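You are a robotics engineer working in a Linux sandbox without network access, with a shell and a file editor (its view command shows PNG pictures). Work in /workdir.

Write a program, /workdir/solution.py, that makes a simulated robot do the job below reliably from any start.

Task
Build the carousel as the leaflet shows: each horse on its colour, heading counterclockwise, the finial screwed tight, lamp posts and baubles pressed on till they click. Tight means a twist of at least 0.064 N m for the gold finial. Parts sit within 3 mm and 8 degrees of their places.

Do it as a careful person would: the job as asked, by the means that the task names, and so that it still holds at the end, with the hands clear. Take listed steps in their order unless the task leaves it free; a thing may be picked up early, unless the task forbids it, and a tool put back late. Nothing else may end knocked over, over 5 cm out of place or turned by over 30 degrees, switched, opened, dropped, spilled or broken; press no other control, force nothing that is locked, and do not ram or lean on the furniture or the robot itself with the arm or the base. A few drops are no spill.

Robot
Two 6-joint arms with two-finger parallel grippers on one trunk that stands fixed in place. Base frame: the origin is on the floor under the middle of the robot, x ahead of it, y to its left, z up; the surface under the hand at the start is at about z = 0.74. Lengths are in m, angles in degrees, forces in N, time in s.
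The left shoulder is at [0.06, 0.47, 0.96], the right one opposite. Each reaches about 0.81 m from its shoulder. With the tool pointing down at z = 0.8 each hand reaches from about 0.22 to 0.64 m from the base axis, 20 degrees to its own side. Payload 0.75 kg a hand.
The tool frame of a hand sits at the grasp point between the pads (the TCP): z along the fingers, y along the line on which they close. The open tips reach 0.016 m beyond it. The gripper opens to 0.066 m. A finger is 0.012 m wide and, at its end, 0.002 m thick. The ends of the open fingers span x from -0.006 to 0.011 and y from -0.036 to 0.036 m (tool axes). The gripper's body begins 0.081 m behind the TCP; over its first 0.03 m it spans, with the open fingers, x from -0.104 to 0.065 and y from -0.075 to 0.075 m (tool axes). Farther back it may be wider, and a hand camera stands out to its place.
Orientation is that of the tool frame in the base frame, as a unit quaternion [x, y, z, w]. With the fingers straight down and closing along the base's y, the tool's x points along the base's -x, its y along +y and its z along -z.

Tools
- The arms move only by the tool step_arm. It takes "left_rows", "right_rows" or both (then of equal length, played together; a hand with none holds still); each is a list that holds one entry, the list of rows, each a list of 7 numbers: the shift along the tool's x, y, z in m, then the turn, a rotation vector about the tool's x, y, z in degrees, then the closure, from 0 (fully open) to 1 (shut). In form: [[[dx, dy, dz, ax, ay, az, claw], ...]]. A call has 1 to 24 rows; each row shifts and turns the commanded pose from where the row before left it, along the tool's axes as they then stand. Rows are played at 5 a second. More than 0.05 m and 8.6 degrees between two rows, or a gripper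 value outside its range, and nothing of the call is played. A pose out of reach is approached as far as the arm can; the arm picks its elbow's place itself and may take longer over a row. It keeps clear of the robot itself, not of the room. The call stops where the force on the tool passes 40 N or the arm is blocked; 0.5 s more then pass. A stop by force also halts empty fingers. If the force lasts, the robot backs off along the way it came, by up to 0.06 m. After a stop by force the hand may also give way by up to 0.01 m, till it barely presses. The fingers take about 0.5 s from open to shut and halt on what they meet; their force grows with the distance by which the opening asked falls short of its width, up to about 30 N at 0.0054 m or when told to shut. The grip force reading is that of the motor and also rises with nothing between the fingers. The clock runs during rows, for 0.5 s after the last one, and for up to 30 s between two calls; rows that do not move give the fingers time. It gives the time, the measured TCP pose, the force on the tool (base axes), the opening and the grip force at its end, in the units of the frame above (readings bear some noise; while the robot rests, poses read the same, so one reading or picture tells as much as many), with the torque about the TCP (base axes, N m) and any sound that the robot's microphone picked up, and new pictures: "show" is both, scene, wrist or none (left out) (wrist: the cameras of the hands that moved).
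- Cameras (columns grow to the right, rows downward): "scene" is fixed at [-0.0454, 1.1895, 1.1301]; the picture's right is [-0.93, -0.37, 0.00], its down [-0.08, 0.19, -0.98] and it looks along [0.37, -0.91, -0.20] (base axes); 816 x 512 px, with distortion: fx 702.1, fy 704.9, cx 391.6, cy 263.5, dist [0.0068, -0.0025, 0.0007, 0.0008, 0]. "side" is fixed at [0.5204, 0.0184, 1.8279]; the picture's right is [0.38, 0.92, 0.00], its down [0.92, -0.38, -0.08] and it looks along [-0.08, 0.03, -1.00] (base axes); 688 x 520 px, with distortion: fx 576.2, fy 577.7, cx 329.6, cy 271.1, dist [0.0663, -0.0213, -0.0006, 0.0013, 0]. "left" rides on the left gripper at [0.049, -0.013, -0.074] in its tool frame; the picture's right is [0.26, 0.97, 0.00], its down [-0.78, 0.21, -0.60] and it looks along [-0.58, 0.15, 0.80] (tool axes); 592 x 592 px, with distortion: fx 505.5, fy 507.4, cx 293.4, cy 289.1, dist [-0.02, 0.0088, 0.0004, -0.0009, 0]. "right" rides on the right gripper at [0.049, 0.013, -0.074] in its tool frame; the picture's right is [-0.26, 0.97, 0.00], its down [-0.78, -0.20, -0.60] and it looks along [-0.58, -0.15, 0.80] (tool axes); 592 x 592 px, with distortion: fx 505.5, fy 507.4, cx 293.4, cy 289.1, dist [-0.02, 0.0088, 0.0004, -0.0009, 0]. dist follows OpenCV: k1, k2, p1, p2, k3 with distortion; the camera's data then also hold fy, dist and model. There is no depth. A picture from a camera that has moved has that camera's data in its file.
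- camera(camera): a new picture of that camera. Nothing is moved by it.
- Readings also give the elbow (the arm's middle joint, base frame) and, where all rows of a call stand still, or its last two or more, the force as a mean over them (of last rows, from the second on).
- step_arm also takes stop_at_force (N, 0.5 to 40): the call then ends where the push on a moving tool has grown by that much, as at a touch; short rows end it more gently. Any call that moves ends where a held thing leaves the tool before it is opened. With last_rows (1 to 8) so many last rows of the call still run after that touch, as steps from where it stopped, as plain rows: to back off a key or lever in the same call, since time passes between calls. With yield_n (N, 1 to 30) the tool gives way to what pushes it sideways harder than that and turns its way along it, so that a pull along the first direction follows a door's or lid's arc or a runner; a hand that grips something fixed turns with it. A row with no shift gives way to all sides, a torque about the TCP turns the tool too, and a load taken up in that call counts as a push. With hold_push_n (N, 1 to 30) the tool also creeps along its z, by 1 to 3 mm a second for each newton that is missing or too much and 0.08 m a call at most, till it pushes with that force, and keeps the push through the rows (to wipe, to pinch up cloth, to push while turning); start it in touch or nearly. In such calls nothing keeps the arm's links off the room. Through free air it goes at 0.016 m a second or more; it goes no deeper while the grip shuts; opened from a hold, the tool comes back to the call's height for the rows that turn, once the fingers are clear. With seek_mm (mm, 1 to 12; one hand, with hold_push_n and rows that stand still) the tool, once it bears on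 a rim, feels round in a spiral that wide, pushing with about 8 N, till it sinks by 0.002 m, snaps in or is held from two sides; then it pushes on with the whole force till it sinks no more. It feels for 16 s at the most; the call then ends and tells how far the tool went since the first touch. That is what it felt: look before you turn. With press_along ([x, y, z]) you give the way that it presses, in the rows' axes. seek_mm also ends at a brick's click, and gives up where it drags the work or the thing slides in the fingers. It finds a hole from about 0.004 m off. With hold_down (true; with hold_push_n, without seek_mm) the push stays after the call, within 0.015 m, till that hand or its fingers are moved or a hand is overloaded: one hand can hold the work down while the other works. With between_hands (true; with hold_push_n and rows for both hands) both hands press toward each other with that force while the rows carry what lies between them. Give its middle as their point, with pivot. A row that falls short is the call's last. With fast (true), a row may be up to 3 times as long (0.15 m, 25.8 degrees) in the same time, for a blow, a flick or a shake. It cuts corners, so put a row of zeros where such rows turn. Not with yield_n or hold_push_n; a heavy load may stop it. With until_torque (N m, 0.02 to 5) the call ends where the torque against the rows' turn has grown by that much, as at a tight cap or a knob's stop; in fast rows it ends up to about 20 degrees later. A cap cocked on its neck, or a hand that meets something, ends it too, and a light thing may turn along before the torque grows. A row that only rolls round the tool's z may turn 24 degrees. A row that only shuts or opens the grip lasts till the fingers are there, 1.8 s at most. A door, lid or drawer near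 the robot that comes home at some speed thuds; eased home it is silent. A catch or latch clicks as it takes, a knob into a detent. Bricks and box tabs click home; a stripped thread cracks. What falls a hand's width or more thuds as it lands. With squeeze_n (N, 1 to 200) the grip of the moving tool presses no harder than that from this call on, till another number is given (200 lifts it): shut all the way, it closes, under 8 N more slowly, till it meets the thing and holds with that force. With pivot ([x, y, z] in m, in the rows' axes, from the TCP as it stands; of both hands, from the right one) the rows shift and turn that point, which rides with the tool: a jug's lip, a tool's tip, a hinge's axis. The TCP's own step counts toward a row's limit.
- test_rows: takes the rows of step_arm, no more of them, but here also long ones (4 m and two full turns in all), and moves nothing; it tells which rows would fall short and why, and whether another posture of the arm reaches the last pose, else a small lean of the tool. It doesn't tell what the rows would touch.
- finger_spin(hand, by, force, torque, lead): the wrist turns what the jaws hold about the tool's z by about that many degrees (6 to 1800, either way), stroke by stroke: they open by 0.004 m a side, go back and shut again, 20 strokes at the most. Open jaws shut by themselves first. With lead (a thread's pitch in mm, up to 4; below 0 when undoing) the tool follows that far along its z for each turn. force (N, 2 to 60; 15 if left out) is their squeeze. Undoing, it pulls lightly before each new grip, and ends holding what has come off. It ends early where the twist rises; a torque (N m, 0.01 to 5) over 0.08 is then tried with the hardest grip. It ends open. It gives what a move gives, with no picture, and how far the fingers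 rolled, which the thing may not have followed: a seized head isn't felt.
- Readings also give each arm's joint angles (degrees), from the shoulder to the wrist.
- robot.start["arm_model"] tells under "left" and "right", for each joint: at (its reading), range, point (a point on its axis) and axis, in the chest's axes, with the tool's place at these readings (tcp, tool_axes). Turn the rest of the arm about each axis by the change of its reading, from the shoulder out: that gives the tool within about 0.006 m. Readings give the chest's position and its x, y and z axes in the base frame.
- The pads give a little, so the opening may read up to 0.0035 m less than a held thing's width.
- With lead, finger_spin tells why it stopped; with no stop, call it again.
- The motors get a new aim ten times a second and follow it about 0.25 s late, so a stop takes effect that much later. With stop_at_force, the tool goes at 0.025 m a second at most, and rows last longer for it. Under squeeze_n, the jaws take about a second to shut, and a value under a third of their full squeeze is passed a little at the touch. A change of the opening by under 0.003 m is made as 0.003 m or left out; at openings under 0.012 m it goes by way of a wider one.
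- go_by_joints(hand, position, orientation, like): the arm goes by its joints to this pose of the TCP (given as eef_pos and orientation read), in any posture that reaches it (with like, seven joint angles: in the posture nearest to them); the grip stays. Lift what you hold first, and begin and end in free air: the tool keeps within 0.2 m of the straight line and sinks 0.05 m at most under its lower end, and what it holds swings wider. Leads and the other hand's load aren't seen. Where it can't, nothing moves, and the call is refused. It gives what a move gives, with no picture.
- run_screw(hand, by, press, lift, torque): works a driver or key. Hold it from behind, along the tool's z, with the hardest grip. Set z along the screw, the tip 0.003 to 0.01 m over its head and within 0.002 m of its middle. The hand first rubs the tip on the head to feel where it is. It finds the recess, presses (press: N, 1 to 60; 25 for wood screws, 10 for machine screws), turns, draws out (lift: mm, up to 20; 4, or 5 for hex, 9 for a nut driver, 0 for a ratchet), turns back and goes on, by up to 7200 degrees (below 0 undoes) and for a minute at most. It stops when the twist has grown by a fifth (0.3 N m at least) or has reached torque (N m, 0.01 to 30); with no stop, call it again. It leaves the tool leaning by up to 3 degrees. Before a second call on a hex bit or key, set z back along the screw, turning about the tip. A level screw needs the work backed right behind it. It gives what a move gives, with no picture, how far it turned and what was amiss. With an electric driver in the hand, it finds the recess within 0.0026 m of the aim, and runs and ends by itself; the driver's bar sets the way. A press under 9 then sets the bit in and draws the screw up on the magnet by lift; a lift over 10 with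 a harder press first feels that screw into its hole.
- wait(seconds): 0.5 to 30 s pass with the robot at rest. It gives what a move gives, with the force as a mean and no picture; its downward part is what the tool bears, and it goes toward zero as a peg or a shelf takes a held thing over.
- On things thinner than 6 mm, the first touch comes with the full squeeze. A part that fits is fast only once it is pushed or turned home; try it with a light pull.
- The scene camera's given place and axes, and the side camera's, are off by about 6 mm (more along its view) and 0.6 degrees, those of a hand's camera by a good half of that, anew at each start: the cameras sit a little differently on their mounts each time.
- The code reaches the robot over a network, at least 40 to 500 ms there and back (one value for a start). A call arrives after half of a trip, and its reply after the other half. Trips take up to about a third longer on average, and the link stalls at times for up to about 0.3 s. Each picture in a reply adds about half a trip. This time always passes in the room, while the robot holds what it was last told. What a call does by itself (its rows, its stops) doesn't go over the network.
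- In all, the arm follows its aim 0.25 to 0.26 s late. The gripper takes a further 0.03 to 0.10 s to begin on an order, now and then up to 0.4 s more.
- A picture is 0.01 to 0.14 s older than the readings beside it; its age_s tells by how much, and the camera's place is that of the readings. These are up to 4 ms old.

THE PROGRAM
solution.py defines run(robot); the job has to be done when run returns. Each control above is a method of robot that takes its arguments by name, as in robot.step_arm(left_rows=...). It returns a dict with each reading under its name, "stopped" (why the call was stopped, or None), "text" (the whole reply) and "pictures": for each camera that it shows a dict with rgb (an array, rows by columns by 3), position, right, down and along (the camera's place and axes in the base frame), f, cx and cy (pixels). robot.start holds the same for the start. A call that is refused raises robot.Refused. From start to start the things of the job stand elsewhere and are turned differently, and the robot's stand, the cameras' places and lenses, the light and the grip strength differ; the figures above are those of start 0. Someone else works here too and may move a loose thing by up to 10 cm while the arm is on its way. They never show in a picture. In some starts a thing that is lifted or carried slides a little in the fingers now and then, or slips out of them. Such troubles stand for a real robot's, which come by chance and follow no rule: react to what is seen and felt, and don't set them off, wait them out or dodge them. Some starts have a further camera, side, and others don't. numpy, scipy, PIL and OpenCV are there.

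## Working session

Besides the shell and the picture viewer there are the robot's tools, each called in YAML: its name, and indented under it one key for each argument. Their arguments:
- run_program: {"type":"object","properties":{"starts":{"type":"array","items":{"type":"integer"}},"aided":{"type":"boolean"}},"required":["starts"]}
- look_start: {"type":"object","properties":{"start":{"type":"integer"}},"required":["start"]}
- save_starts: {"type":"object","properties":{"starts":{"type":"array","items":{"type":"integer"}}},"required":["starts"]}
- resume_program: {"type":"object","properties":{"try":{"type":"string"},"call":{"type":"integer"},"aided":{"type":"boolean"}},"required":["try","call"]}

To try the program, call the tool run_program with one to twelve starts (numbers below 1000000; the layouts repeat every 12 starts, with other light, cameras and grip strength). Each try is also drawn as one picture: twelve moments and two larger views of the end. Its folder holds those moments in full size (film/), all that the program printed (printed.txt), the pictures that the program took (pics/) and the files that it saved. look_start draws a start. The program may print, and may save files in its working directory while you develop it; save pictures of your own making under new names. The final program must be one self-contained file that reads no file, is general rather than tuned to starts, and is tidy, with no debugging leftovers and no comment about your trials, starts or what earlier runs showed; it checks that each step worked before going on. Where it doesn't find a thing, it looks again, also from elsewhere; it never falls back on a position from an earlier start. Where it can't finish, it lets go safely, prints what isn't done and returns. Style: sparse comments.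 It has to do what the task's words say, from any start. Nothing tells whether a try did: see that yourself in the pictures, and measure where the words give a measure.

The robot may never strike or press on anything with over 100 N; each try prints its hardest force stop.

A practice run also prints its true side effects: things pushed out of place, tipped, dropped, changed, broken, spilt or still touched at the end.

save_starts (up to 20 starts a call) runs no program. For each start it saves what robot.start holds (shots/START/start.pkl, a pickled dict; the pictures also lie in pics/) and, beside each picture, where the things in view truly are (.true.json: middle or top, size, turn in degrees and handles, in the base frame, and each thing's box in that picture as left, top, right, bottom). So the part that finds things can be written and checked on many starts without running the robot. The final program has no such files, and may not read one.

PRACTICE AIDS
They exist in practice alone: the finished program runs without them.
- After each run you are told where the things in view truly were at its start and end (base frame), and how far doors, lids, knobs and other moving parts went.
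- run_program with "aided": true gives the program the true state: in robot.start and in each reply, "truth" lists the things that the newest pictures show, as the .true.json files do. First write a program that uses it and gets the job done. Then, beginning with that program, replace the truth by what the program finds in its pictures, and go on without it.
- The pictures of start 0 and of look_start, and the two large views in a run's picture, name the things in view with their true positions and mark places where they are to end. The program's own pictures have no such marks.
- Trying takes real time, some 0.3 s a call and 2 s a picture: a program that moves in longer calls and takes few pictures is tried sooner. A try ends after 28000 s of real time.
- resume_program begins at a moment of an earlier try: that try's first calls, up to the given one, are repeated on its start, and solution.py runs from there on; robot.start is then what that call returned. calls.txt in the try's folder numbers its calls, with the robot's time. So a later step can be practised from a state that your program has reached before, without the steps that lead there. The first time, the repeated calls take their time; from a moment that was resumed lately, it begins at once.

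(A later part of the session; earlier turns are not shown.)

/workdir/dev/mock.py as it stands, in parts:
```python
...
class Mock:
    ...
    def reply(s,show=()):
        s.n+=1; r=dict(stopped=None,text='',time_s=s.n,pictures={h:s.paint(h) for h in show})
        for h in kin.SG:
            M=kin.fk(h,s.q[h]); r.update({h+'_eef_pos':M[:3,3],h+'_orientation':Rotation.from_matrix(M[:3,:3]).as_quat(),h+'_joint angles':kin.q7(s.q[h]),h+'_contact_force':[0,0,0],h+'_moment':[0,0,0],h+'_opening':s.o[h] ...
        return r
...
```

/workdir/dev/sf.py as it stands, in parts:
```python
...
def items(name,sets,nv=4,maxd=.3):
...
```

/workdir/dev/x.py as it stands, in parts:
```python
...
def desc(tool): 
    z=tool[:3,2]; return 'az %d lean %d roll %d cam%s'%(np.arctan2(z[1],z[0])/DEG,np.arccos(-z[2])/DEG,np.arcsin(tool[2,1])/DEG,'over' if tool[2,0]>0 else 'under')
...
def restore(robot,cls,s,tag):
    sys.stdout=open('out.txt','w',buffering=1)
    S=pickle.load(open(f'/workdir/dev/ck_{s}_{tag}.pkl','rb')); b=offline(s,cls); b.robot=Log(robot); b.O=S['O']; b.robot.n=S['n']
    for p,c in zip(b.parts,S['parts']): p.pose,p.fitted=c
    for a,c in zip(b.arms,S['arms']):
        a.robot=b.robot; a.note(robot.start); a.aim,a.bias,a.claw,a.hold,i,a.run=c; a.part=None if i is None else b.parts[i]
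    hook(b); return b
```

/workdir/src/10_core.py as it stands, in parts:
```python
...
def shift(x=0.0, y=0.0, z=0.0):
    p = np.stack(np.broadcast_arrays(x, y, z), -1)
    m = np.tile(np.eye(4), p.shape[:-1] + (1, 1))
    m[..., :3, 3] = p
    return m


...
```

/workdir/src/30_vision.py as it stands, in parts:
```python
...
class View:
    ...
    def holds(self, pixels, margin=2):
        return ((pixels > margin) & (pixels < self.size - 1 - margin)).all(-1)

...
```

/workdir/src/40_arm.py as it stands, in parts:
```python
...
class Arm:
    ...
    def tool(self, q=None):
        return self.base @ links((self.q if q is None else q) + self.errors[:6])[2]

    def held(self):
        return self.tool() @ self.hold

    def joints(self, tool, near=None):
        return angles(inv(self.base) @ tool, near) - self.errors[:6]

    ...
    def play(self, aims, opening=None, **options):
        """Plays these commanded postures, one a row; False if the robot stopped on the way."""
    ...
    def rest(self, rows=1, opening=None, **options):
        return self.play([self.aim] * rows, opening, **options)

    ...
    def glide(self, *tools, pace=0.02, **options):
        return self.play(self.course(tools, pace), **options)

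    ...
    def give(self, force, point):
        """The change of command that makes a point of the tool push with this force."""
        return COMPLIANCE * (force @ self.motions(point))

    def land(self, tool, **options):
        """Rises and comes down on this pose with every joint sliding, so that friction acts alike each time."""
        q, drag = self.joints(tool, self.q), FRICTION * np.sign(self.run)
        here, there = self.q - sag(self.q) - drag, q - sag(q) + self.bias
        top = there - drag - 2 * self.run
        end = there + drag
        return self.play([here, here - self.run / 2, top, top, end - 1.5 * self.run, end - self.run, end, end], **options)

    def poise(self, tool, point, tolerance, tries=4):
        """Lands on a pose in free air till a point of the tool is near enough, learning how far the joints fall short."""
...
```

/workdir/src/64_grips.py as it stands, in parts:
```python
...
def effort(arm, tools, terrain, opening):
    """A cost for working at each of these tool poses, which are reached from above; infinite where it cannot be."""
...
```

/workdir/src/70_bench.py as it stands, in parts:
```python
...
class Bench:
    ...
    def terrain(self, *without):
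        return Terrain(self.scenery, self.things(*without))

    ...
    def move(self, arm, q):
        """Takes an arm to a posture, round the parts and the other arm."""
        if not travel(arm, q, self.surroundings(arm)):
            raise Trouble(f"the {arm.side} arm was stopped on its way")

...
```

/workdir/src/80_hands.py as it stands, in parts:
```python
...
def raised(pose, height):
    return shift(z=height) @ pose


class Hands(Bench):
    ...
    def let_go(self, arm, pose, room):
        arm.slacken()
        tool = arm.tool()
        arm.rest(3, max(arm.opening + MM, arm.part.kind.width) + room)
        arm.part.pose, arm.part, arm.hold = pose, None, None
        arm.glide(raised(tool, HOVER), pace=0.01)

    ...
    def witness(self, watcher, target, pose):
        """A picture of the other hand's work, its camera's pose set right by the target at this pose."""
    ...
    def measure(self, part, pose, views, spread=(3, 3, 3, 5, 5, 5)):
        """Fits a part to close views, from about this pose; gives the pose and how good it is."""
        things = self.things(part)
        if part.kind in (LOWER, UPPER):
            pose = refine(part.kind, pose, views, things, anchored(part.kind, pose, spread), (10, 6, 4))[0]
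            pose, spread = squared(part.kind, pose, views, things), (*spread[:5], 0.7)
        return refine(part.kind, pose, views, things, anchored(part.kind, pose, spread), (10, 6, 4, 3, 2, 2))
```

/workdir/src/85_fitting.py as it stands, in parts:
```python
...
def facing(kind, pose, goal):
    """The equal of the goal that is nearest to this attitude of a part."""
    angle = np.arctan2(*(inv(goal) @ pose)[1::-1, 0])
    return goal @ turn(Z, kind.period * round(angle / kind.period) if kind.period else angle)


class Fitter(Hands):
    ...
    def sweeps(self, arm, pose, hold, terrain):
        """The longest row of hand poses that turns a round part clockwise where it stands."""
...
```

```bash
cd /workdir; cat src/64_grips.py src/70_bench.py src/80_hands.py
```

```text
# ---------------------------------------------------------------- grips

PAD_END, PAD_HALF = np.array([2.5, 0, 16]) * MM, 6 * MM
SLANTS = np.array([0, 15, 25, 33, 40, 47, 54, 62, 75, 90, 105, 120, 135, -15, -25, -33, -40, -47, -54, -62, -75, -90,
                   -105, -120, -135]) * DEG
SLANT_COSTS = np.where(np.abs(SLANTS) > 80 * DEG, np.inf, 0.5 * SLANTS ** 2)
SPIN_STEP = 7.5 * DEG
SPINS = turn(Z, np.arange(48) * SPIN_STEP)
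FINGER_ROOM, RELEASE_ROOM, HOVER, HOP_COST = 11 * MM, 5 * MM, 35 * MM, 3.0


def holds(kind):
    """For each slant of the fingers against a part's axis, the part's pose in the hand that pinches it.

    At positive slants the camera is above the fingers when the part is upright."""
    sin, cos = np.abs(np.sin(SLANTS)), np.cos(SLANTS)
    beyond = 8 * MM * sin
    if kind not in HORSES:
        beyond = np.minimum(beyond, kind.width / 2 - 1 * MM - PAD_HALF * np.abs(cos))
    height = kind.grip_height - PAD_HALF * (1 - sin) * np.sign(cos)
    return shift(*PAD_END) @ turn(Y, np.pi - SLANTS) @ shift(np.sign(SLANTS) * beyond, 0, -height)


def levelled(kind, pose):
    """A round part's pose, turned about its axis till its y axis is level."""
    return pose if kind.period else pose @ turn(Z, np.arctan2(-pose[2, 1], -pose[2, 0]))


def effort(arm, tools, terrain, opening):
    """A cost for working at each of these tool poses, which are reached from above; infinite where it cannot be."""
    shape, tools = tools.shape[:-2], tools.reshape(-1, 4, 4)
    cost = np.where(tools[:, 2, 2] < 0.1, 0, np.inf)
    q = arm.joints(tools)
    cost += strain(q + arm.errors[:6]) + 0.3 * strain(arm.joints(shift(z=HOVER / 2) @ tools, q) + arm.errors[:6])
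    good = np.isfinite(cost)
    good[good] = terrain.clears(tools[good], opening)
    good[good] = terrain.spares(arm, q[good])
    cost[good] += 1.0 * ~terrain.clears(tools[good], opening, 3 * MM)
    return np.where(good, cost, np.inf).reshape(shape)


def alike(kind, costs):
    """The least of the costs of spins that give the same grip."""
    return costs.reshape(*costs.shape[:-1], -1, round(kind.period / SPIN_STEP) or 1).min(-2)


def symmetries(kind):
    return SPINS[::round(kind.period / SPIN_STEP) or 1]


def any_grip(part, arm, terrain):
    """The best grip of any attitude that does for moving a part: its cost, the tool's pose and the opening."""
    azimuth, lean, spin = combos(range(0, 360, 10), range(0, 60, 5), range(0, 360, 10)) * DEG
    attitudes = turn(Z, azimuth) @ turn(Y, np.pi - lean) @ turn(Z, spin)
    attitudes = attitudes[np.abs(attitudes[:, 2, 1]) < 0.4]
    skews = np.arcsin(np.abs(attitudes[:, :3, 1] @ part.pose[:3, 2]))
    best = np.inf, None, None
    for height, width, greatest in part.kind.pinches:
        for least, most in ((0, 8 * DEG), (8 * DEG, min(greatest, 30 * DEG)), (30 * DEG, greatest)):
            chosen = (skews >= least) & (skews <= most)
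            opening = width + 8 * MM + 15 * MM * np.sin(most)
            for depth, penalty in ((10.5, 0), (13, 0.5)) if chosen.any() else ():
                tools = shift(*apply(part.pose, [(0, 0, height)])[0]) @ attitudes[chosen] @ shift(-PAD_END[0], 0, -depth * MM)
                costs = effort(arm, tools, terrain, opening) + penalty + 2 * np.minimum(skews[chosen], 0.6) + 3 * np.abs(
                    tools[:, 2, 1]) + 0.5 * tools[:, 2, 2] + 0.5
                if costs.min() < best[0]:
                    best = costs.min(), tools[costs.argmin()], opening
    return best


def resting_places(part, arms, terrain):
    """Poses on free, level ground near either arm and between them, in which a part can be put down."""
    heights = terrain.heights
    level = np.abs(heights - ground(FLOOR_PLAN)) + cv2.morphologyEx(heights, cv2.MORPH_GRADIENT, disc_mask(1)) < MM
    level[tuple(cells(TRAY_SOCKETS).T)] = False
    room = CELL * cv2.distanceTransform(np.uint8(level & (heights < -0.02)), cv2.DIST_L2, 3)
    spare = room - (part.shape.radius if abs(part.pose[2, 2]) < 0.8 or part.kind is CANOPY else 15 * MM)
    fair = np.where(spare > 8 * MM, np.minimum(spare, 0.045), -9)
    off = np.array([np.abs(norm(FLOOR_PLAN - arm.base[:2, 3], axis=2) - 0.48) for arm in arms])
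    centre = norm(FLOOR_PLAN - (-0.1, 0), axis=2)
    kind, places = part.kind, []
    attitudes = list(turn(Z, np.arange(0, kind.period or 1e-6, 30 * DEG)))
    if abs(part.pose[2, 2]) < 0.8 and len(kind.rests) > 1:
        spin = np.arctan2(part.pose[2, 1], -part.pose[2, 0])
        attitudes += list(turn(Z, np.arange(0, 360, 30) * DEG) @ turn(Y, kind.rests[1]) @ turn(Z, spin))
    for remoteness in (*off, off.max(0)):
        score = fair - 0.3 * remoteness - 0.03 * centre
        spot = FLOOR_PLAN[np.unravel_index(score.argmax(), score.shape)]
        if score.max() > -1:
            places += list(dropped(part.shape, shift(*spot) @ np.array(attitudes) @ shift(z=-part.shape.middle[2])))
    return np.array(places).reshape(-1, 4, 4)


class Route:
    """The cheapest way to get a part to one of the goals, by putting it down and taking it anew where need be."""

    def __init__(self, part, goals, arms, terrain):
        self.part, self.goals, self.arms, self.terrain = part, goals, arms, terrain
        kind = part.kind
        self.places = resting_places(part, arms, terrain)
        rests = alike(kind, self.table(self.places, FINGER_ROOM))
        self.ahead = alike(kind, self.table(goals, RELEASE_ROOM)).min(1) + SLANT_COSTS[:, None]
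        fragile = (self.places[:, 2, 2] > 0.9) * (kind is POST) * 2.0
        for _ in range(3):
            self.worth = (rests + self.ahead[:, None]).min((0, 2, 3), initial=np.inf) + HOP_COST + fragile
            self.ahead = np.minimum(self.ahead, (rests + self.worth[:, None, None]).min(1, initial=np.inf))

    def table(self, poses, room):
        """The effort for each arm, pose, slant and spin."""
        tools = poses[:, None, None] @ SPINS @ inv(holds(self.part.kind))[:, None]
        return np.array([effort(arm, tools, self.terrain, self.part.kind.width + room) for arm in self.arms])

    def first_grip(self):
        """The cost of the way, the arm, its pose at the part and its opening."""
        part, kind = self.part, self.part.kind
        pose, options = levelled(kind, part.pose), []
        for room, penalty in ((FINGER_ROOM, 0), (7 * MM, 0.7)):
            costs = self.table(pose[None], room)[:, 0] + np.tile(self.ahead, len(SPINS) // self.ahead.shape[2])
            tools = pose @ SPINS @ inv(holds(kind))[:, None]
            costs += 6 * np.abs(tools[..., 2, 1]) + penalty
            side, slant, spin = np.unravel_index(costs.argmin(), costs.shape)
            options.append((costs.min(), self.arms[side], tools[slant, spin], kind.width + room))
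        onward = self.worth.min(initial=np.inf) + 0.5
        if min(option[0] for option in options) > onward + 0.5:
            for arm in self.arms:
                cost, tool, opening = any_grip(part, arm, self.terrain)
                options.append((cost + onward, arm, tool, opening))
        return min(options, key=lambda option: option[0])

    def best(self, arm, poses, room, extra=0.0, spins=None):
        """Of these poses for the part in the hand and their equals, the cheapest: its cost, index and pose."""
        poses = poses[:, None] @ (symmetries(self.part.kind) if spins is None else spins)
        costs = effort(arm, poses @ inv(arm.hold), self.terrain, arm.opening + room) + np.reshape(extra, (-1, 1))
        index = np.unravel_index(costs.argmin(), costs.shape)
        return costs[index], index[0], poses[index]

# ---------------------------------------------------------------- the bench as the robot knows it

WORK_AREA = (np.abs(SEARCH_AREA[..., :2] - (-0.06, 0)) < (0.27, 0.56)).all(2)


class Part:
    def __init__(self, kind, pose):
        self.kind, self.shape, self.pose = kind, kind.shape, pose
        self.fitted = False


class Bench:
    """Both arms, the parts and the fixed things around them."""

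    def __init__(self, robot):
        self.robot = robot
        self.arms = [Arm(robot, side) for side in ("left", "right")]
        self.views, self.parts = [], []
        self.clutter = None
        self.scenery = np.float32(np.maximum(0.06, TABLE_Z + 1.9 * (FLOOR_PLAN[..., 0] - 0.15)))

    def things(self, *without):
        """The (shape, pose) pairs of the deck and of the parts that lie about or are fitted."""
        return [(DECK, np.eye(4))] + [(p.shape, p.pose) for p in self.parts if p not in without and p.pose is not None]

    def terrain(self, *without):
        return Terrain(self.scenery, self.things(*without))

    def other(self, arm):
        return self.arms[arm is self.arms[0]]

    def surroundings(self, arm):
        other = self.other(arm)
        return Terrain(self.scenery, self.things(), limbs(other) + burden(other))

    def move(self, arm, q):
        """Takes an arm to a posture, round the parts and the other arm."""
        if not travel(arm, q, self.surroundings(arm)):
            raise Trouble(f"the {arm.side} arm was stopped on its way")

    def park(self, arm):
        if np.abs(arm.q - PARKED).max() > 6 * DEG:
            self.move(arm, PARKED)

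    def look_at(self, arm, target, distance, sight=DOWN, margin=0.03):
        """Takes a picture of a point, from as near to this line of sight as the arm can."""
        self.park(self.other(arm))
        q, sights, cost = viewpoints(arm, target, distance * np.array([0.85, 1, 1.15]), self.terrain(), margin)
        if not len(q):
            raise Trouble(f"the {arm.side} camera cannot be brought there")
        self.move(arm, q[np.argmin(cost + 8 * norm(sights - sight, axis=1) ** 2 + 0.2 * norm(q - arm.q, axis=1))])
        return arm.look()

    def find_deck(self, arm):
        for target in ((0, 0, 0), (0, 0.15, 0), (0, -0.15, 0), (-0.12, 0, 0), (-0.12, 0.25, 0), (-0.12, -0.25, 0)):
            view = self.look_at(arm, np.array(target), 0.34, margin=0.07)
            guess = spot_deck(view, 0.3, np.arange(0, 360, 10) * DEG)
            sighting = guess is not None and sight_deck(view, guess)
            if sighting:
                arm.stand = inv(guess) @ arm.stand
                arm.calibrate(view.q, *sighting)
                self.views.append(view)
                return
        raise Trouble("the carousel's deck is not to be seen")

    def calibrate(self, arm, count=10):
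        """Looks at the deck from postures that differ as much as they can."""
        self.find_deck(arm)
        terrain, visited = self.terrain(), [arm.q]
        while len(arm.sightings) < count:
            if len(visited) > 2 * count:
                raise Trouble("the deck is not seen well enough")
            margin = 0.06 if len(arm.sightings) < 4 else 0.025
            q, sights, cost = viewpoints(arm, np.zeros(3), (0.17, 0.22, 0.28, 0.34), terrain, margin)
            novelty = norm((q[:, None] - visited) * (3, 2, 1.5, 1, 1, 0.8), axis=2).min(1)
            visited.append(q[np.argmax(novelty - 0.3 * cost - 0.12 * norm(q - arm.q, axis=1) - 9 * (sights[:, 2] > -0.55))])
            self.move(arm, visited[-1])
            view = arm.look()
            guess = spot_deck(view, 0.07, np.arange(-8, 9, 4) * DEG)
            sighting = guess is not None and sight_deck(view, guess)
            if sighting:
                arm.calibrate(view.q, *sighting)
                self.views.append(view)

    def sweep(self, arm):
        """Pictures of this arm's half of the bench."""
        side = -arm.signs[0]
        for x, y in ((0.13, 0.02), (0.1, 0.17), (0.1, 0.34), (-0.04, 0.37), (-0.19, 0.3), (-0.03, 0.2), (-0.19, 0.13),
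                     (-0.17, -0.02)):
            self.views.append(self.look_at(arm, np.array([x, side * y, TRAY_Z]), 0.3))

    def map_scenery(self, bare, canopy):
        """Whatever wide thing hides the table, and is neither deck nor canopy, counts as a steep mound."""
        known = (norm(SEARCH_AREA[..., :2], axis=2) < 0.105) | (norm(SEARCH_AREA[..., :2] - canopy[:2, 3], axis=2) < 0.09)
        self.clutter = cv2.morphologyEx(np.uint8((bare < 0.4) & ~known), cv2.MORPH_OPEN, disc_mask(7))
        wide = cv2.resize(cv2.dilate(self.clutter, disc_mask(1)), FLOOR_PLAN.shape[1::-1], interpolation=cv2.INTER_NEAREST)
        mound = 0.01 * wide + 2.2 * CELL * cv2.distanceTransform(wide, cv2.DIST_L2, 3)
        mound = np.minimum(mound, np.where(FLOOR_PLAN[..., 0] > TRAY_HIGH[0], 0.35, 0.11))
        self.scenery = np.float32(np.maximum(ground(FLOOR_PLAN), TABLE_Z + mound))
        stamp(self.scenery, TRAY, np.eye(4))

# ---------------------------------------------------------------- picking up and putting down

RESTING_SPREAD, HELD_SPREAD = (6, 6, 1.5, 4, 4, 15), (3, 0.5, 3, 3, 10, 3)


def raised(pose, height):
    return shift(z=height) @ pose


class Hands(Bench):
    """Picks parts up, measures how they sit in the hand and puts them down."""

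    def sighted(self, part, views):
        """Where these views show a part that lay at about its known pose, or None."""
        things = self.things(part)
        for view in views:
            view.cover(things)
        starts = [part.pose, climb(part.shape, part.pose[None], views)[0][0]]
        pose, quality = max((refine(part.kind, start, views, things, anchored(part.kind, start, RESTING_SPREAD),
                                    (12, 7, 4, 3, 2)) for start in starts), key=lambda fit: fit[1])
        return pose if quality > 0.45 else None

    def lookout(self, arm, tool):
        """A posture short of a grip from which the camera sees the part."""
        tools = raised(tool @ shift(z=-0.04), np.arange(0.01, 0.1, 0.01))
        q = arm.joints(tools, arm.joints(tool))
        free = self.terrain().passes(arm, q, 12 * MM) & (norm(arm.tool(q) - tools, axis=(1, 2)) < 0.02)
        if not free.any():
            raise Trouble("there is no room above the part")
        return q[free.argmax()]

    def grasp(self, arm, part, tool, opening):
        """Takes the part with this pose of the hand, corrected by a close look, and lifts it."""
        self.park(self.other(arm))
        arm.rest(2, FULL_OPENING)
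        self.move(arm, self.lookout(arm, tool))
        pose = self.sighted(part, [arm.look()])
        if pose is None:
            part.pose = None
            raise Trouble(f"the {part.kind.name} is not where it was")
        grip = inv(part.pose) @ tool
        tool, part.pose = pose @ grip, pose
        above = max(arm.tool()[2, 3] - tool[2, 3], 0.02)
        arm.glide(raised(tool, above), raised(tool, 15 * MM), opening=opening)
        arm.poise(raised(tool, 5 * MM), PAD_END, 2 * MM, 2)
        arm.land(tool)
        hold = inv(arm.tool()) @ part.pose
        arm.rest(5, 0)
        arm.part, arm.hold, part.pose = part, shift(y=-(hold @ shift(z=part.kind.grip_height))[1, 3]) @ hold, None
        arm.glide(raised(arm.tool(), above))
        self.feel_hold(arm)

    def held_prior(self, arm, tool):
        return anchored(arm.part.kind, tool @ arm.hold, HELD_SPREAD, tool @ shift(PAD_END[0], 0, 10 * MM))

    def feel_hold(self, arm):
        """Measures with the hand's own camera how the part sits between the fingers."""
        view, tool = arm.look(), arm.tool()
        view.cover([])
        pose, quality = refine(arm.part.kind, tool @ arm.hold, [view], [], self.held_prior(arm, tool), (16, 10, 6, 4, 3))
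        arm.hold = inv(tool) @ pose
        return quality

    def put_down(self, arm, pose):
        tool, part = pose @ inv(arm.hold), arm.part
        self.move(arm, arm.joints(raised(tool, HOVER), arm.joints(tool)))
        arm.poise(raised(tool, 6 * MM), PAD_END, 2 * MM, 2)
        arm.land(raised(tool, -2 * MM))
        self.let_go(arm, pose, FINGER_ROOM)

    def let_go(self, arm, pose, room):
        arm.slacken()
        tool = arm.tool()
        arm.rest(3, max(arm.opening + MM, arm.part.kind.width) + room)
        arm.part.pose, arm.part, arm.hold = pose, None, None
        arm.glide(raised(tool, HOVER), pace=0.01)

    def fetch(self, part, goals):
        """Ends with the part in a hand that can bring it to one of the goals; gives the arm and that goal."""
        for _ in range(5):
            route = Route(part, goals, self.arms, self.terrain(part))
            cost, arm, tool, opening = route.first_grip()
            if not np.isfinite(cost):
                raise Trouble(f"no hand gets at the {part.kind.name}")
            self.grasp(arm, part, tool, opening)
            direct, _, goal = route.best(arm, goals, RELEASE_ROOM)
            onward, _, place = route.best(arm, route.places, FINGER_ROOM, route.worth)
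            if direct <= onward + 1:
                return arm, goal
            self.put_down(arm, place)
        raise Trouble(f"the {part.kind.name} does not come into a useful grip")

    def watch_posts(self, watcher, points, count=2):
        """Postures from which the free arm's camera sees these points from different sides."""
        worker = self.other(watcher)
        blockers = self.things() + limbs(worker)
        middle = points.mean(0)
        q, sights, cost = viewpoints(watcher, middle, (0.15, 0.18, 0.22, 0.27), self.surroundings(watcher), 22 * MM)
        if not len(q):
            raise Trouble(f"the {watcher.side} camera cannot be brought there")
        eyes = (watcher.tool(q) @ watcher.mount)[:, :3, 3]
        hidden = np.mean([cast(p, unit(eyes - p), blockers)[0] < norm(eyes - p, axis=1) for p in points], 0)
        cost = 0.3 * cost + 8 * hidden + 10 * norm(eyes - middle, axis=1) + 8 * (sights[:, 2] + 0.5) ** 2
        if count == 1:
            return q[[cost.argmin()]]
        level = unit(sights[:, :2])
        pairs = cost + cost[:, None] + 4 * (level @ level.T) ** 2 + 0.1 * norm(q - q[:, None], axis=2)
        return q[list(np.unravel_index(pairs.argmin(), pairs.shape))]

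    def witness(self, watcher, target, pose):
        """A picture of the other hand's work, its camera's pose set right by the target at this pose."""
        worker, view = self.other(watcher), watcher.look()
        view.screens += limbs(worker)[:3]
        others = [thing for thing in self.things() if thing[0] is not target]
        stiffness = np.diag(np.repeat([1 / (1.5 * MM), 1 / (0.5 * DEG)], 3) ** 2)
        seen, met, _, _ = fit_shape(target, pose, [view], lambda p: (stiffness, gap(p, pose)), others + burden(worker),
                                    (10, 6, 4, 3, 2, 2))
        view.pose, view.met = pose @ inv(seen) @ view.pose, met
        view.screens = [(shape, pose @ inv(seen) @ p) for shape, p in view.screens]
        view.cover([])
        return view

    def measure(self, part, pose, views, spread=(3, 3, 3, 5, 5, 5)):
        """Fits a part to close views, from about this pose; gives the pose and how good it is."""
        things = self.things(part)
        if part.kind in (LOWER, UPPER):
            pose = refine(part.kind, pose, views, things, anchored(part.kind, pose, spread), (10, 6, 4))[0]
            pose, spread = squared(part.kind, pose, views, things), (*spread[:5], 0.7)
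        return refine(part.kind, pose, views, things, anchored(part.kind, pose, spread), (10, 6, 4, 3, 2, 2))
```

```bash
cd /workdir; cat src/85_fitting.py; cat dev/x.py; cat solution.py; cat dev/lib.py dev/known.py dev/rl.py dev/rv.py dev/logr.py dev/sh.sh
```

```text
# ---------------------------------------------------------------- fitting parts

AIM_SPOTS = combos(*[np.arange(-2, 2.01, 0.1) * MM] * 2).T


def bell(offsets, spread):
    return np.exp(-0.5 * (offsets ** 2).sum(-1) / spread ** 2)


def facing(kind, pose, goal):
    """The equal of the goal that is nearest to this attitude of a part."""
    angle = np.arctan2(*(inv(goal) @ pose)[1::-1, 0])
    return goal @ turn(Z, kind.period * round(angle / kind.period) if kind.period else angle)


class Fitter(Hands):
    """Sets parts into their places. `base` is the (shape, pose) pair of the thing that takes the part."""

    def watch(self, watcher, points, base):
        """Two views of these points from different sides."""
        views = []
        for q in sorted(self.watch_posts(watcher, points), key=lambda q: norm(q - watcher.q)):
            self.move(watcher, q)
            views.append(self.witness(watcher, *base))
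        return views

    def line_up(self, arm, goal, base):
        """Holds the part just over its place and has the other hand measure how it sits."""
        part = arm.part
        arm.glide(raised(facing(part.kind, arm.held(), goal), part.kind.mouth + 11 * MM) @ inv(arm.hold))
        views = self.watch(self.other(arm), apply(goal, [(0, 0, part.kind.mouth + z * MM) for z in (0, 12, 24)]), base)
        pose, quality = self.measure(part, arm.held(), views)
        arm.hold = inv(arm.tool()) @ pose
        return quality

    def peck(self, arm, goal, tries=6):
        """Sets the part lightly on the likeliest spots, one after the other, till it sinks in."""
        mouth = raised(goal, arm.part.kind.mouth)
        arm.poise(raised(mouth, 4 * MM) @ inv(arm.hold), arm.hold[:3, 3], 0.8 * MM, 3)
        odds, drift = bell(AIM_SPOTS, 0.5 * MM), np.zeros(2)
        for _ in range(tries):
            spot = AIM_SPOTS[cv2.GaussianBlur(odds.reshape(41, 41), (0, 0), 3).argmax()]
            arm.land(shift(*spot - drift, -2.8 * MM) @ mouth @ inv(arm.hold))
            offset = (arm.held() - mouth)[:3, 3]
            if -2.4 * MM < offset[2] < -0.6 * MM:
                arm.play([arm.aim + arm.give(1.5 * DOWN, arm.hold[:3, 3])] * 2)
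            if (arm.held() - mouth)[2, 3] < -2.2 * MM:
                return True
            drift += 0.4 * (offset[:2] - spot)
            odds *= 1 - 0.9 * bell(AIM_SPOTS - offset[:2], 0.33 * MM)
        return False

    def enter(self, arm, goal, base):
        """Gets the part's foot through the mouth of its place; gives the goal as it was met."""
        part = arm.part
        for _ in range(5):
            self.line_up(arm, goal, base)
            goal = facing(part.kind, arm.held(), goal)
            if self.peck(arm, goal):
                view = self.witness(self.other(arm), *base)
                pose = refine(part.kind, arm.held(), [view], self.things(), anchored(part.kind, arm.held(), (1, 1, 3, 4, 4, 1)))[0]
                if (pose - goal)[2, 3] < part.kind.mouth - 1.2 * MM:
                    return shift(*(arm.held() - goal)[:2, 3]) @ goal
        raise Trouble(f"the {part.kind.name} does not go in")

    def click(self, arm, goal):
        """Presses harder and harder till the part clicks home."""
        heard, foot = len(arm.sounds), arm.hold[:3, 3]
        arm.glide(goal @ inv(arm.hold), pace=4 * MM)
        aim = arm.aim
        for force in range(6, 40, 3):
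            arm.play([aim + arm.give(force * DOWN, foot)] * 2)
            if len(arm.sounds) > heard or (arm.held() - goal)[2, 3] < -5 * MM:
                break
        return len(arm.sounds) > heard

    def inspect(self, watcher, part, base):
        """Measures a part that has been let go; False if it is not where it was left."""
        views = self.watch(watcher, apply(part.pose, part.shape.points[:5]), base)
        part.pose, quality = self.measure(part, part.pose, views, (1.5, 1.5, 2, 4, 4, 5))
        return quality > 0.35

    def sweeps(self, arm, pose, hold, terrain):
        """The longest row of hand poses that turns a round part clockwise where it stands."""
        tools = np.tile(pose @ SPINS[::-1] @ inv(hold), (2, 1, 1))
        costs, q = effort(arm, tools, terrain, FINIAL.width + FINGER_ROOM), arm.joints(tools)
        best, first = slice(0, 0), 0
        for last in range(len(tools)):
            if costs[last] > 2.5:
                first = last + 1
            elif np.abs(q[last] - q[last - 1]).max() > 20 * DEG:
                first = last
            if best.stop - best.start < last + 1 - first <= 24:
                best = slice(first, last + 1)
        return tools[best]
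from known import *
from logr import Log
Y0={0:.1,2:.1,7:.1,1:-.1,3:-.1,10:-.1,11:-.1}
def which(robot):
    keys=json.load(open('/workdir/dev/keys.json'))
    return int(min(keys,key=lambda k:norm(np.array(keys[k])-robot.start['left_eef_pos'])))
def setup(robot,cls):
    sys.stdout=open('out.txt','w',buffering=1)
    s=which(robot); b=fill(cls(Log(robot)),s); b.O=np.array([.525,Y0.get(s,0),.79]); hook(b); return b
def callers(skip=('play','rest','glide','swing','swing_far','travel','move','<lambda>','<genexpr>','<listcomp>','note','n2','r2')):
    f=sys._getframe(1); out=[]
    while f and len(out)<2:
        if f.f_code.co_name not in skip: out.append(f.f_code.co_name)
        f=f.f_back
    return '/'.join(out[::-1])
def hook(b):
    import lib
    note,ref=Arm.note,lib.refine
    def n2(arm,reply):
        note(arm,reply); st(b,arm,callers())
    Arm.note=n2
    def r2(kind,start,views,things,*a,**k):
        pose,q=ref(kind,start,views,things,*a,**k); who=callers()
        if 'search' not in who:
            g=gap(start,pose); print('    refine',who,kind.name,'q%.2f'%q,np.round(pose[:3,3]/MM,1),'tilt',np.round(pose[:2,2]/DEG,1),'change',np.round(g[:3]/MM,1),np.round(g[3:]/DEG,1),[round(getattr(v,'met',0),2) for v in views])
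            cv2.imwrite('o%04d.jpg'%b.robot.n,np.hstack([overlay(v,[(kind.shape,pose)],size=360,pad=30) for v in views[:3]]))
        return pose,q
    lib.refine=r2
def truth(b,arm,name,near):
    T=[t for t in arm.reply.get('truth') or [] if t['name']==name]
    if not T: return None
    t=min(T,key=lambda t:norm(np.array(t['centre'])-b.O-near)); return (np.array(t['centre'])-b.O)/MM,t['tilt'],t['yaw']
def st(b,arm,tag):
    r=arm.reply; s='%3d t%.0f %s %s op%.1f g%.0f F%s'%(b.robot.n,r['time_s'],tag,arm.side[0],arm.opening/MM,r[arm.side+'_grip_force'],np.round(arm.wrench[:3],0))
    if arm.part:
        p=arm.tool()@arm.hold; s+=' part %s tilt %s'%(np.round(p[:3,3]/MM,1),np.round(p[:2,2]/DEG,1))
    else: s+=' tool %s'%np.round(arm.tool()[:3,3]/MM,1)
    if r['stopped']: s+=' STOP '+str(r['stopped'])
    extra=[k for k in r if r[k] is not None and not k.startswith(('left','right','chest')) and k not in('time_s','stopped','text','pictures','truth')]
    if extra: s+=' '+str({k:r[k] for k in extra})
    print(s)
def desc(tool): 
    z=tool[:3,2]; return 'az %d lean %d roll %d cam%s'%(np.arctan2(z[1],z[0])/DEG,np.arccos(-z[2])/DEG,np.arcsin(tool[2,1])/DEG,'over' if tool[2,0]>0 else 'under')
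def checkpoint(b,tag):
    S=dict(layout=b.layout,O=b.O,parts=[(p.pose,p.fitted) for p in b.parts],arms=[(a.aim,a.bias,a.claw,a.hold,a.part and b.parts.index(a.part),a.run) for a in b.arms],n=b.robot.n)
    pickle.dump(S,open(f'/workdir/dev/ck_{b.layout}_{tag}.pkl','wb')); print('CHECKPOINT',tag,b.robot.n)
def restore(robot,cls,s,tag):
    sys.stdout=open('out.txt','w',buffering=1)
    S=pickle.load(open(f'/workdir/dev/ck_{s}_{tag}.pkl','rb')); b=offline(s,cls); b.robot=Log(robot); b.O=S['O']; b.robot.n=S['n']
    for p,c in zip(b.parts,S['parts']): p.pose,p.fitted=c
    for a,c in zip(b.arms,S['arms']):
        a.robot=b.robot; a.note(robot.start); a.aim,a.bias,a.claw,a.hold,i,a.run=c; a.part=None if i is None else b.parts[i]
    hook(b); return b
import sys; sys.path.insert(0,'/workdir/dev')
from x import *
def bring(b,part,goals,base):
    arm,goal=b.fetch(part,goals); print('FETCHED',part.kind.name,desc(goal@inv(arm.hold)),np.round(arm.joints(goal@inv(arm.hold))/DEG)); mouth=part.kind.mouth
    b.move(arm,arm.joints(raised(goal,mouth+HOVER)@inv(arm.hold)))
    goal=b.enter(arm,goal,base); print('ENTERED',np.round(goal[:3,3]/MM,1)); return arm,goal
def install(b,part,goals,base):
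    arm,goal=bring(b,part,goals,base); w=b.other(arm)
    if part.kind in (POST,BAUBLE): print('CLICK',b.click(arm,goal))
    else: arm.bear(goal@inv(arm.hold),arm.hold[:3,3],2)
    b.let_go(arm,goal,RELEASE_ROOM)
    ok=b.inspect(w,part,base); print('TRUE',ok,truth(b,w,part.kind.name,goal[:3,3])); assert ok
def upright(p): return shift(*p[:3,3])@turn(Z,np.arctan2(p[1,0],p[0,0]))
def run(robot):
    b=setup(robot,Fitter); s=b.layout; D=(DECK,np.eye(4)); P=lambda k:[p for p in b.parts if p.kind is k]
    lo,up,ca,fi=P(LOWER)[0],P(UPPER)[0],P(CANOPY)[0],P(FINIAL)[0]
    install(b,lo,shift(z=-.010)[None],D)
    install(b,up,raised(upright(lo.pose),.04)[None],(lo.shape,lo.pose))
    install(b,ca,shift(*up.pose[:2,3],.08)[None],(up.shape,up.pose))
    checkpoint(b,'canopy')
    base=(ca.shape,ca.pose)
    arm,goal=bring(b,fi,shift(*ca.pose[:2,3],.126)[None],base)
    checkpoint(b,'finial')
    v=b.witness(b.other(arm),*base); print([t for t in b.other(arm).reply['truth'] if 'finial' in t['name']])
import glob,sys,pickle,json,time
sys.path.insert(0,'/workdir'); sys.path.insert(0,'/workdir/dev')
from mont import mont
from logr import load
for _f in sorted(glob.glob('/workdir/src/[0-9]*.py')): exec(compile(open(_f).read(),_f,'exec'))
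np.set_printoptions(suppress=True,linewidth=200,precision=2)
COLS=[(200,160,100),(120,120,120),(255,200,0),(255,255,255),(150,0,255),(0,200,160),(255,90,150),(0,0,0),(200,200,200),(0,0,255),(60,30,0)]
def labelimg(v): return np.uint8(COLS)[ODDS[:PALE].argmax(0)[v.shades]]
def overlay(v,items,others=(),size=400,crop=True,reach=3,rot=True,pad=12):
    P=[]
    for sh,po in items:
        p,n,c=v.outline(sh,po,others,3)
        if len(p): f,w=v.match(p,n,c,reach); P.append((v.project(p),f,w))
    if not P: return np.zeros((size,size,3),np.uint8)
    uv,f,w=(np.concatenate(a) for a in zip(*P))
    if crop: c=(uv.min(0)+uv.max(0))/2; r=(uv.max(0)-uv.min(0)).max()/2+pad
    else: c=(v.size-1)/2; r=v.size.max()/2
    s=size/2/r*(-1 if rot else 1); A=np.array([[s,0,size/2-s*c[0]],[0,s,size/2-s*c[1]]])
    im=cv2.warpAffine(v.rgb,A,(size,size),flags=cv2.INTER_CUBIC)[...,::-1].copy()
    for a,b,ww in zip(uv,f,w):
        good=ww>.3 and norm(a-b)<1.2
        cv2.circle(im,tuple(np.round((A@[*a,1])*16).astype(int)),16,(0,255,0) if good else (0,0,255),-1,cv2.LINE_AA,4)
    return im
from gt import *
def prep(s):
    b=bench(f'010_start{s}'); G=pickle.load(open(f'/workdir/dev/gt{s}.pkl','rb'))
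    for v in b.views: v.cover([(DECK,np.eye(4))])
    b.map_scenery(poll(SEARCH_AREA,b.views,[WOOD,GREY]),[p for t,p in G if 'canopy' in t['name']][0])
    pickle.dump(dict(scenery=b.scenery,clutter=b.clutter,cal=[(a.stand,a.bracket,a.errors,a.sightings,a.whites) for a in b.arms],parts=[(t['name'],p) for t,p in G],key=b.robot.start['left_eef_pos'],start=b.robot.start),open(f'/workdir/dev/known{s}.pkl','wb'))
def fill(b,s):
    K=pickle.load(open(f'/workdir/dev/known{s}.pkl','rb')); b.scenery,b.clutter=K['scenery'],K['clutter']
    for a,c in zip(b.arms,K['cal']): a.stand,a.bracket,a.errors,a.sightings,a.whites=c
    b.parts=[Part(KINDS[n],levelled(KINDS[n],p)) for n,p in K['parts']]; b.layout=s; return b
def offline(s,cls):
    class R: start=pickle.load(open(f'/workdir/dev/known{s}.pkl','rb'))['start']
    return fill(cls(R),s)
if __name__=='__main__':
    keys={}
    for s in range(12): prep(s); keys[s]=pickle.load(open(f'known{s}.pkl','rb'))['key']
    json.dump({k:list(map(float,v)) for k,v in keys.items()},open('keys.json','w')); print(keys)
from x import *
def trace(run,side,s=None):
    """commanded and measured joints for each call of an arm"""
    L=load('/workdir/runs/'+run); s=int(run.split('start')[1])%12 if s is None else s
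    class R: start=L[0][2]
    b=fill(Hands(R),s); a=b.arms[side=='right']; aim=a.shoulder@links(a.aim)[2]; out=[]; qa=a.aim
    for n,(name,k,r,_) in enumerate(L[1:],1):
        if name=='go_by_joints' and k['hand']==side: aim=frame(Rotation.from_quat(k['orientation']).as_matrix(),k['position']); qa=np.delete(k['like'],2)*DEG*a.signs
        elif side+'_rows' in k:
            for row in k[side+'_rows'][0]: aim=aim@twist(np.r_[row[:3],np.array(row[3:6])*DEG])
        else: continue
        a.note(r); qa=angles(inv(a.shoulder)@aim,qa); out.append((n,name,qa,a.q.copy(),a.tool(),a.wrench.copy(),r))
    return a,out
if __name__=='__main__':
    a,T=trace(sys.argv[1],sys.argv[2]); p=None
    for n,name,qa,q,tool,w,r in T:
        if int(sys.argv[3])<=n<=int(sys.argv[4]): print(n,name[:4],'dcmd',np.round((qa-p[0])/DEG,2),'dq',np.round((q-p[1])/DEG,2),'drag',np.round((qa-q+sag(q))/FRICTION,1),np.round(apply(tool,[PAD_END])[0]/MM,1))
        p=qa,q
    print(q/DEG)
from x import *
def views_of(run,cls=Hands):
    """all wrist views of a dev run, keyed by time; view.tools = both tool poses"""
    L=load('/workdir/runs/'+run); s=int(run.split('start')[1])%12
    class R: start=L[0][2]
    b=fill(cls(R),s); out={}
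    for n,(name,k,r,_) in enumerate(L[1:],1):
        if not r or 'time_s' not in r: continue
        for a in b.arms:
            a.note(r)
        for a in b.arms:
            if a.side in (r.get('pictures') or {}):
                a.rest=lambda **k:None; v=a.look(); v.tools=[x.tool() for x in b.arms]; v.limbs=limbs(b.other(a))[:3]; v.n=n; v.truth=r.get('truth'); out[round(r['time_s'])]=v
    return b,out
def corrected(v,target,pose,others=()):
    v.screens=v.screens+v.limbs; st=np.diag(np.repeat([1/(1.5*MM),1/(.5*DEG)],3)**2)
    seen,met,_,_=fit_shape(target,pose,[v],lambda p:(st,gap(p,pose)),others,(8,5,3,2,2)); v.pose=pose@inv(seen)@v.pose; v.screens=[(s,pose@inv(seen)@p) for s,p in v.screens]; v.cover([]); return v
def save(ims,cols=4):
    while len(ims)%cols: ims.append(ims[0]*0)
    cv2.imwrite('/workdir/v/m.png',np.vstack([np.hstack(ims[i:i+cols]) for i in range(0,len(ims),cols)]))
import pickle,time
class Log:
    def __init__(s,robot):
        s._r=robot; s.Refused=robot.Refused; s.start=robot.start; s._f=open('log.pkl','wb'); s.n=0
        pickle.dump(('start',{},robot.start,time.time()),s._f); s._f.flush()
    def __getattr__(s,name):
        f=getattr(s._r,name)
        def g(**k):
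            s.n+=1
            try: r=f(**k)
            except s.Refused: pickle.dump(("refused",k,None,time.time()),s._f); raise
            pickle.dump((name,k,r,time.time()),s._f); s._f.flush(); return r
        return g
def load(d):
    out=[]
    with open(d+'/log.pkl','rb') as f:
        while True:
            try: out.append(pickle.load(f))
            except EOFError: break
    return out
#!/bin/bash
# usage: sh.sh run [from] [to] [extra grep -v]
sed 's/np.float64//g; s/\[ */[/g; s/  */ /g' /workdir/runs/$1/out.txt | awk -v a=${2:-0} -v b=${3:-99999} '{ if ($1+0>0) n=$1+0; if (n>=a && n<=b) print }' | grep -v "/look \|/park \|/watch ${4:+\|$4}" | cut -c1-160
```

```bash
cd /workdir; tail -5 runs/016_start0/calls.txt | cut -c1-200; dev/sh.sh 016_start0 115 140; cat dev/t22.py
```

```text
125 220.6 s step_arm
126 222.9 s step_arm
127 225.3 s step_arm
128 226.1 s step_arm
129 227.2 s step_arm
115 t200 fetch/grasp l op22.5 g30 F[2. -0. 6.] tool [-119.8 99.7 -24.3]
116 t201 fetch/grasp l op22.2 g30 F[0. 0. -6.] part [-115.9 104. 9.4] tilt [-11.4 -55.9]
 refine grasp/feel_hold finial q0.65 [-114.5 104.1 11. ] tilt [-10.7 -56.1] change [-0. 0.4 -0.5] [0.5 -0. 0.7] [0]
FETCHED finial az -103 lean 81 roll 0 camover [-18. 52. 67. -83. 81. -61.]
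118 t205 run/bring l op22.2 g30 F[-10. 4. -0.] part [-147.7 -8.5 222.3] tilt [-12.3 -15.3]
119 t206 run/bring l op22.2 g30 F[-11. 3. 2.] part [0.3 3.3 167.8] tilt [-0.2 -0.3]
120 t208 enter/line_up l op22.2 g30 F[2. -0. 3.] part [-0.8 1.2 144.3] tilt [-0.3 -0. ]
 refine line_up/measure finial q0.72 [-1.2 -0.5 143.8] tilt [1.1 2.2] change [-0.4 -1.7 -0.5] [-2.2 1.3 -0. ] [(0.81), (0.85)]
126 t218 poise/land l op22.2 g30 F[-12. 2. 2.] part [-1.2 0.5 136.8] tilt [-0.2 -0.1]
127 t221 poise/land l op22.2 g29 F[-12. 3. 2.] part [-2. 0.9 138.4] tilt [0.1 0.1]
128 t223 poise/land l op22.2 g30 F[-11. 4. 3.] part [-0.3 0.4 138.9] tilt [0.3 -0.1]
129 t225 peck/land l op22.2 g30 F[-12. 4. 2.] part [0.4 -0.3 131.3] tilt [-0.1 0.1]
 refine bring/enter finial q0.72 [-0.2 -0.5 132.7] tilt [-0.3 0.4] change [-0.6 -0.2 1.4] [-0.3 -0.2 -0. ] [(0.85)]
ENTERED [0.4 -0.3 126. ]
CHECKPOINT finial 130
[{'name': 'gold finial', 'centre': [0.526, 0.1, 0.94], 'size': [0.024, 0.024, 0.035], 'yaw': 69.0, 'tilt': 0, 'foot_top_z': [0.922, 0.957]}]
from known import *
import re
az,le,ro=combos(range(0,360,8),range(0,75,4),range(0,360,10))*DEG
ORI=turn(Z,az)@turn(Y,np.pi-le)@turn(Z,ro); ok=np.abs(ORI[:,2,1])<.65; ORI,az,le,ro=ORI[ok],az[ok],le[ok],ro[ok]
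def anygrip(b,p,T,room=6*MM):
    k=p.kind; ax=p.pose[:3,2]; out=[]
    C={POST:[(35,13.4,25),(39,13.4,25),(31,13.4,25),(4,13.6,25),(19,4.6,10)],BAUBLE:[(14.3,16.3,90),(4,14,15)],FINIAL:[(6,24,20),(22,15.6,40)]}[k]
    for a in b.arms:
      for h,w,dm in C:
        c=apply(p.pose,[[0,0,h*MM]])[0]; d=np.arcsin(np.abs(ORI[:,:3,1]@ax))
        for px,pz in ((2.5,10),(2.5,13.5),(-1.5,13.5),(6.5,13.5)):
            sel=np.flatnonzero(d<dm*DEG); tools=shift(*c)@ORI[sel]@shift(-px*MM,0,-pz*MM); q=a.joints(tools)+a.errors[:6]
            q2=q.copy(); q2[:,2]=np.where(q[:,2]>22*DEG,np.maximum(q[:,2],30*DEG),q[:,2]); g=np.isfinite(strain(q2)); sel,tools=sel[g],tools[g]
            if not len(sel): continue
            W=np.maximum(w*MM/np.cos(np.minimum(d[sel],.6))+.012*np.tan(np.minimum(d[sel],.6)),0) if dm<90 else np.where(d[sel]<.5,w*MM,.031)
            for op in np.unique(np.ceil(W/.003)*.003):
                m=np.ceil(W/.003)*.003==op; tl=tools[m]; s2=sel[m]; F=np.r_[TIP_POINTS,FINGER_POINTS]+(0,(op+room)/2-.001,0); F=np.r_[F,F*(1,-1,1)]
                g=T.headroom(tl,FINGER.vertices[FINGER.vertices[:,2]>0]*1+(0,op/2,0),0)>-.004; tl,s2=tl[g],s2[g]
                if not len(tl): continue
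                g=T.headroom(tl,BODY_POINTS,.003)>0; tl,s2=tl[g],s2[g]
                for i,mg in enumerate((0,1.5,3,4.5)):
                    if not len(tl): break
                    r=T.headroom(tl,F,mg*MM)
                    if i==0: out.append((min(r.max()/MM,0),a.side[0],h,px,pz,*(np.array([az,le,ro])[:,s2[r.argmax()]]/DEG).round().astype(int),0))
                    g=r>-.0005; tl,s2=tl[g],s2[g]
                    if len(tl): out.append((mg,a.side[0],h,px,pz,*(np.array([az,le,ro])[:,s2[0]]/DEG).round().astype(int),len(tl)))
    return max(out,key=lambda o:(o[0],o[-1])) if out else None
for s in map(int,sys.argv[1:]):
    b=offline(s,Bench)
    for p in b.parts:
        if p.kind in (POST,BAUBLE,FINIAL):
            T=b.terrain(p); tools=p.pose@SPINS[None]@inv(holds(p.kind))[:,None]
            if min(effort(a,tools,T,p.kind.width+FINGER_ROOM).min() for a in b.arms)>2:
                r=anygrip(b,p,T); print(s,p.kind.name[:8].ljust(8),np.round(apply(p.pose,[p.shape.middle])[0]/MM),'tilt %d az %d'%(np.arccos(p.pose[2,2])/DEG,np.arctan2(p.pose[1,2],p.pose[0,2])/DEG),r and ' '.join(str(x) if isinstance(x,str) else '%g'%round(x,1) for x in r))
```

```bash
cd /workdir; cat > solution.py <<'EOF'
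import sys; sys.path.insert(0,'/workdir/dev')
from x import *
def tr(b,w,base,tag):
    v=b.witness(w,*base)
    for t in w.reply['truth']:
        if any(n in t['name'] for n in ('finial','canopy','upper')): print('   T',tag,{k:(x if k!='centre' else np.round((np.array(x)-b.O)/MM,1).tolist()) for k,x in t.items() if k not in('size','box')})
    return v
def run(robot):
    b=restore(robot,Fitter,0,'finial'); P=lambda k:[p for p in b.parts if p.kind is k]
    ca,fi=P(CANOPY)[0],P(FINIAL)[0]; base=(ca.shape,ca.pose); arm=b.arms[0]; w=b.arms[1]
    T=b.terrain()
    pose=shift(*arm.held()[:2,3],.132)
    arm.play([arm.aim+arm.give(2*DOWN,arm.hold[:3,3])]*2); tr(b,w,base,'pressed')
    here=facing(FINIAL,arm.held(),pose)
    tools=here@SPINS[::-1][:12]@inv(arm.hold); c=effort(arm,tools,T,.035); print(c)
    n=int(np.argmax(np.r_[c,np.inf]>3)); print('first stroke',n)
    if n: arm.glide(*raised(tools[:n],-2*MM))
    tr(b,w,base,'turned')
    b.let_go(arm,pose,FINGER_ROOM); v=tr(b,w,base,'free')
    T=b.terrain(fi)
    S=[b.sweeps(arm,pose,h,T) for h in holds(FINIAL)]; print([len(s) for s in S])
    k=int(np.argmax([len(s) for s in S])); hold=holds(FINIAL)[k]; print(SLANTS[k]/DEG,desc(S[k][0]),desc(S[k][-1]))
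    tools=S[k]; op=FINIAL.width+FINGER_ROOM
    arm.rest(2,op+6*MM); b.move(arm,arm.joints(raised(tools[0],HOVER))); arm.glide(raised(tools[0],15*MM),opening=op)
    arm.poise(raised(tools[0],5*MM),PAD_END,2*MM,2); arm.land(tools[0])
    for i in range(22):
        p,q=b.measure(fi,pose,[v],(1,1,3,2,2,2)); pose=shift(*pose[:2,3],p[2,3]); tools=raised(tools,pose[2,3]-(tools[0]@hold)[2,3])
        arm.rest(6,0,squeeze_n=10 if i<18 else 200)
        print('   pad',np.round((arm.tool()@hold)[:3,3]/MM,1))
        arm.glide(*raised(tools[1:],-1*MM))
        print('   pad',np.round((arm.tool()@hold)[:3,3]/MM,1),np.round(arm.wrench[3:],2))
        arm.rest(2,op)
        arm.glide(*tools[::-1])
        v=tr(b,w,base,i)
EOF
```

```text
(no output)
```

resume_program:
  try: "016_start0"
  call: 129
  aided: true

```text
start 0: the program crashed; ended at 260 s after 36 calls; force stops 0; side effects: none; picture: runs/017_start0/film.png
truly, at the start (base frame, m): pink horse middle [0.371, -0.019, 0.784], turned 127.0 degrees; teal horse middle [0.383, 0.048, 0.784], turned -172.0 degrees; purple horse middle [0.53, -0.045, 0.789], turned -90.0 degrees; white horse middle [0.31, -0.138, 0.784], turned 173.0 degrees; lower column middle [0.474, -0.33, 0.765], turned -93.0 degrees; upper column middle [0.53, -0.195, 0.797], turned -90.0 degrees; striped canopy middle [0.39, 0.314, 0.772], turned -11.0 degrees; lamp post middle [0.653, -0.068, 0.753], turned -6.0 degrees; lamp post middle [0.578, -0.094, 0.759], turned -20.0 degrees; lamp post middle [0.605, 0.199, 0.759], turned -74.0 degrees; lamp post middle [0.578, -0.155, 0.759], turned 57.0 degrees; gold finial middle [0.404, 0.19, 0.752], turned 78.0 degrees; purple bauble middle [0.572, 0.396, 0.76], turned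 142.0 degrees; purple bauble middle [0.627, 0.343, 0.763], turned -90.0 degrees; purple bauble middle [0.629, 0.073, 0.76], turned -143.0 degrees; purple bauble middle [0.666, 0.113, 0.748], turned -91.0 degrees
truly, at the end (base frame, m): pink horse middle [0.371, -0.019, 0.784], turned 127.0 degrees; teal horse middle [0.383, 0.048, 0.784], turned -172.0 degrees; purple horse middle [0.53, -0.045, 0.789], turned -90.0 degrees; white horse middle [0.31, -0.138, 0.784], turned 173.0 degrees; lower column middle [0.525, 0.1, 0.805], turned -3.0 degrees; upper column middle [0.525, 0.1, 0.872], turned -6.0 degrees; striped canopy middle [0.525, 0.1, 0.893], turned 85.0 degrees; lamp post middle [0.654, -0.068, 0.753], turned -3.0 degrees; lamp post middle [0.578, -0.094, 0.759], turned -20.0 degrees; lamp post middle [0.605, 0.199, 0.759], turned -74.0 degrees; lamp post middle [0.578, -0.155, 0.759], turned 57.0 degrees; gold finial middle [0.525, 0.1, 0.939], turned 62.0 degrees; purple bauble middle [0.572, 0.396, 0.76], turned 142.0 degrees; purple bauble middle [0.627, 0.343, 0.763], turned -90.0 degrees; purple bauble middle [0.629, 0.073, 0.76], turned -143.0 degrees; purple bauble middle [0.666, 0.113, 0.748], turned -91.0 degrees
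Traceback (most recent call last):
  File "solution.py", line 24, in run
    arm.rest(2,op+6*MM); b.move(arm,arm.joints(raised(tools[0],HOVER))); arm.glide(raised(tools[0],15*MM),opening=op)
                         ~~~~~~^^^^^^^^^^^^^^^^^^^^^^^^^^^^^^^^^^^^^^^^
  File "/workdir/src/70_bench.py", line 39, in move
    if not travel(arm, q, self.surroundings(arm)):
           ~~~~~~^^^^^^^^^^^^^^^^^^^^^^^^^^^^^^^^
  File "/workdir/src/50_room.py", line 145, in travel
    raise Trouble(f"the {arm.side} arm finds no free way")
lib.Trouble: the left arm finds no free way
```

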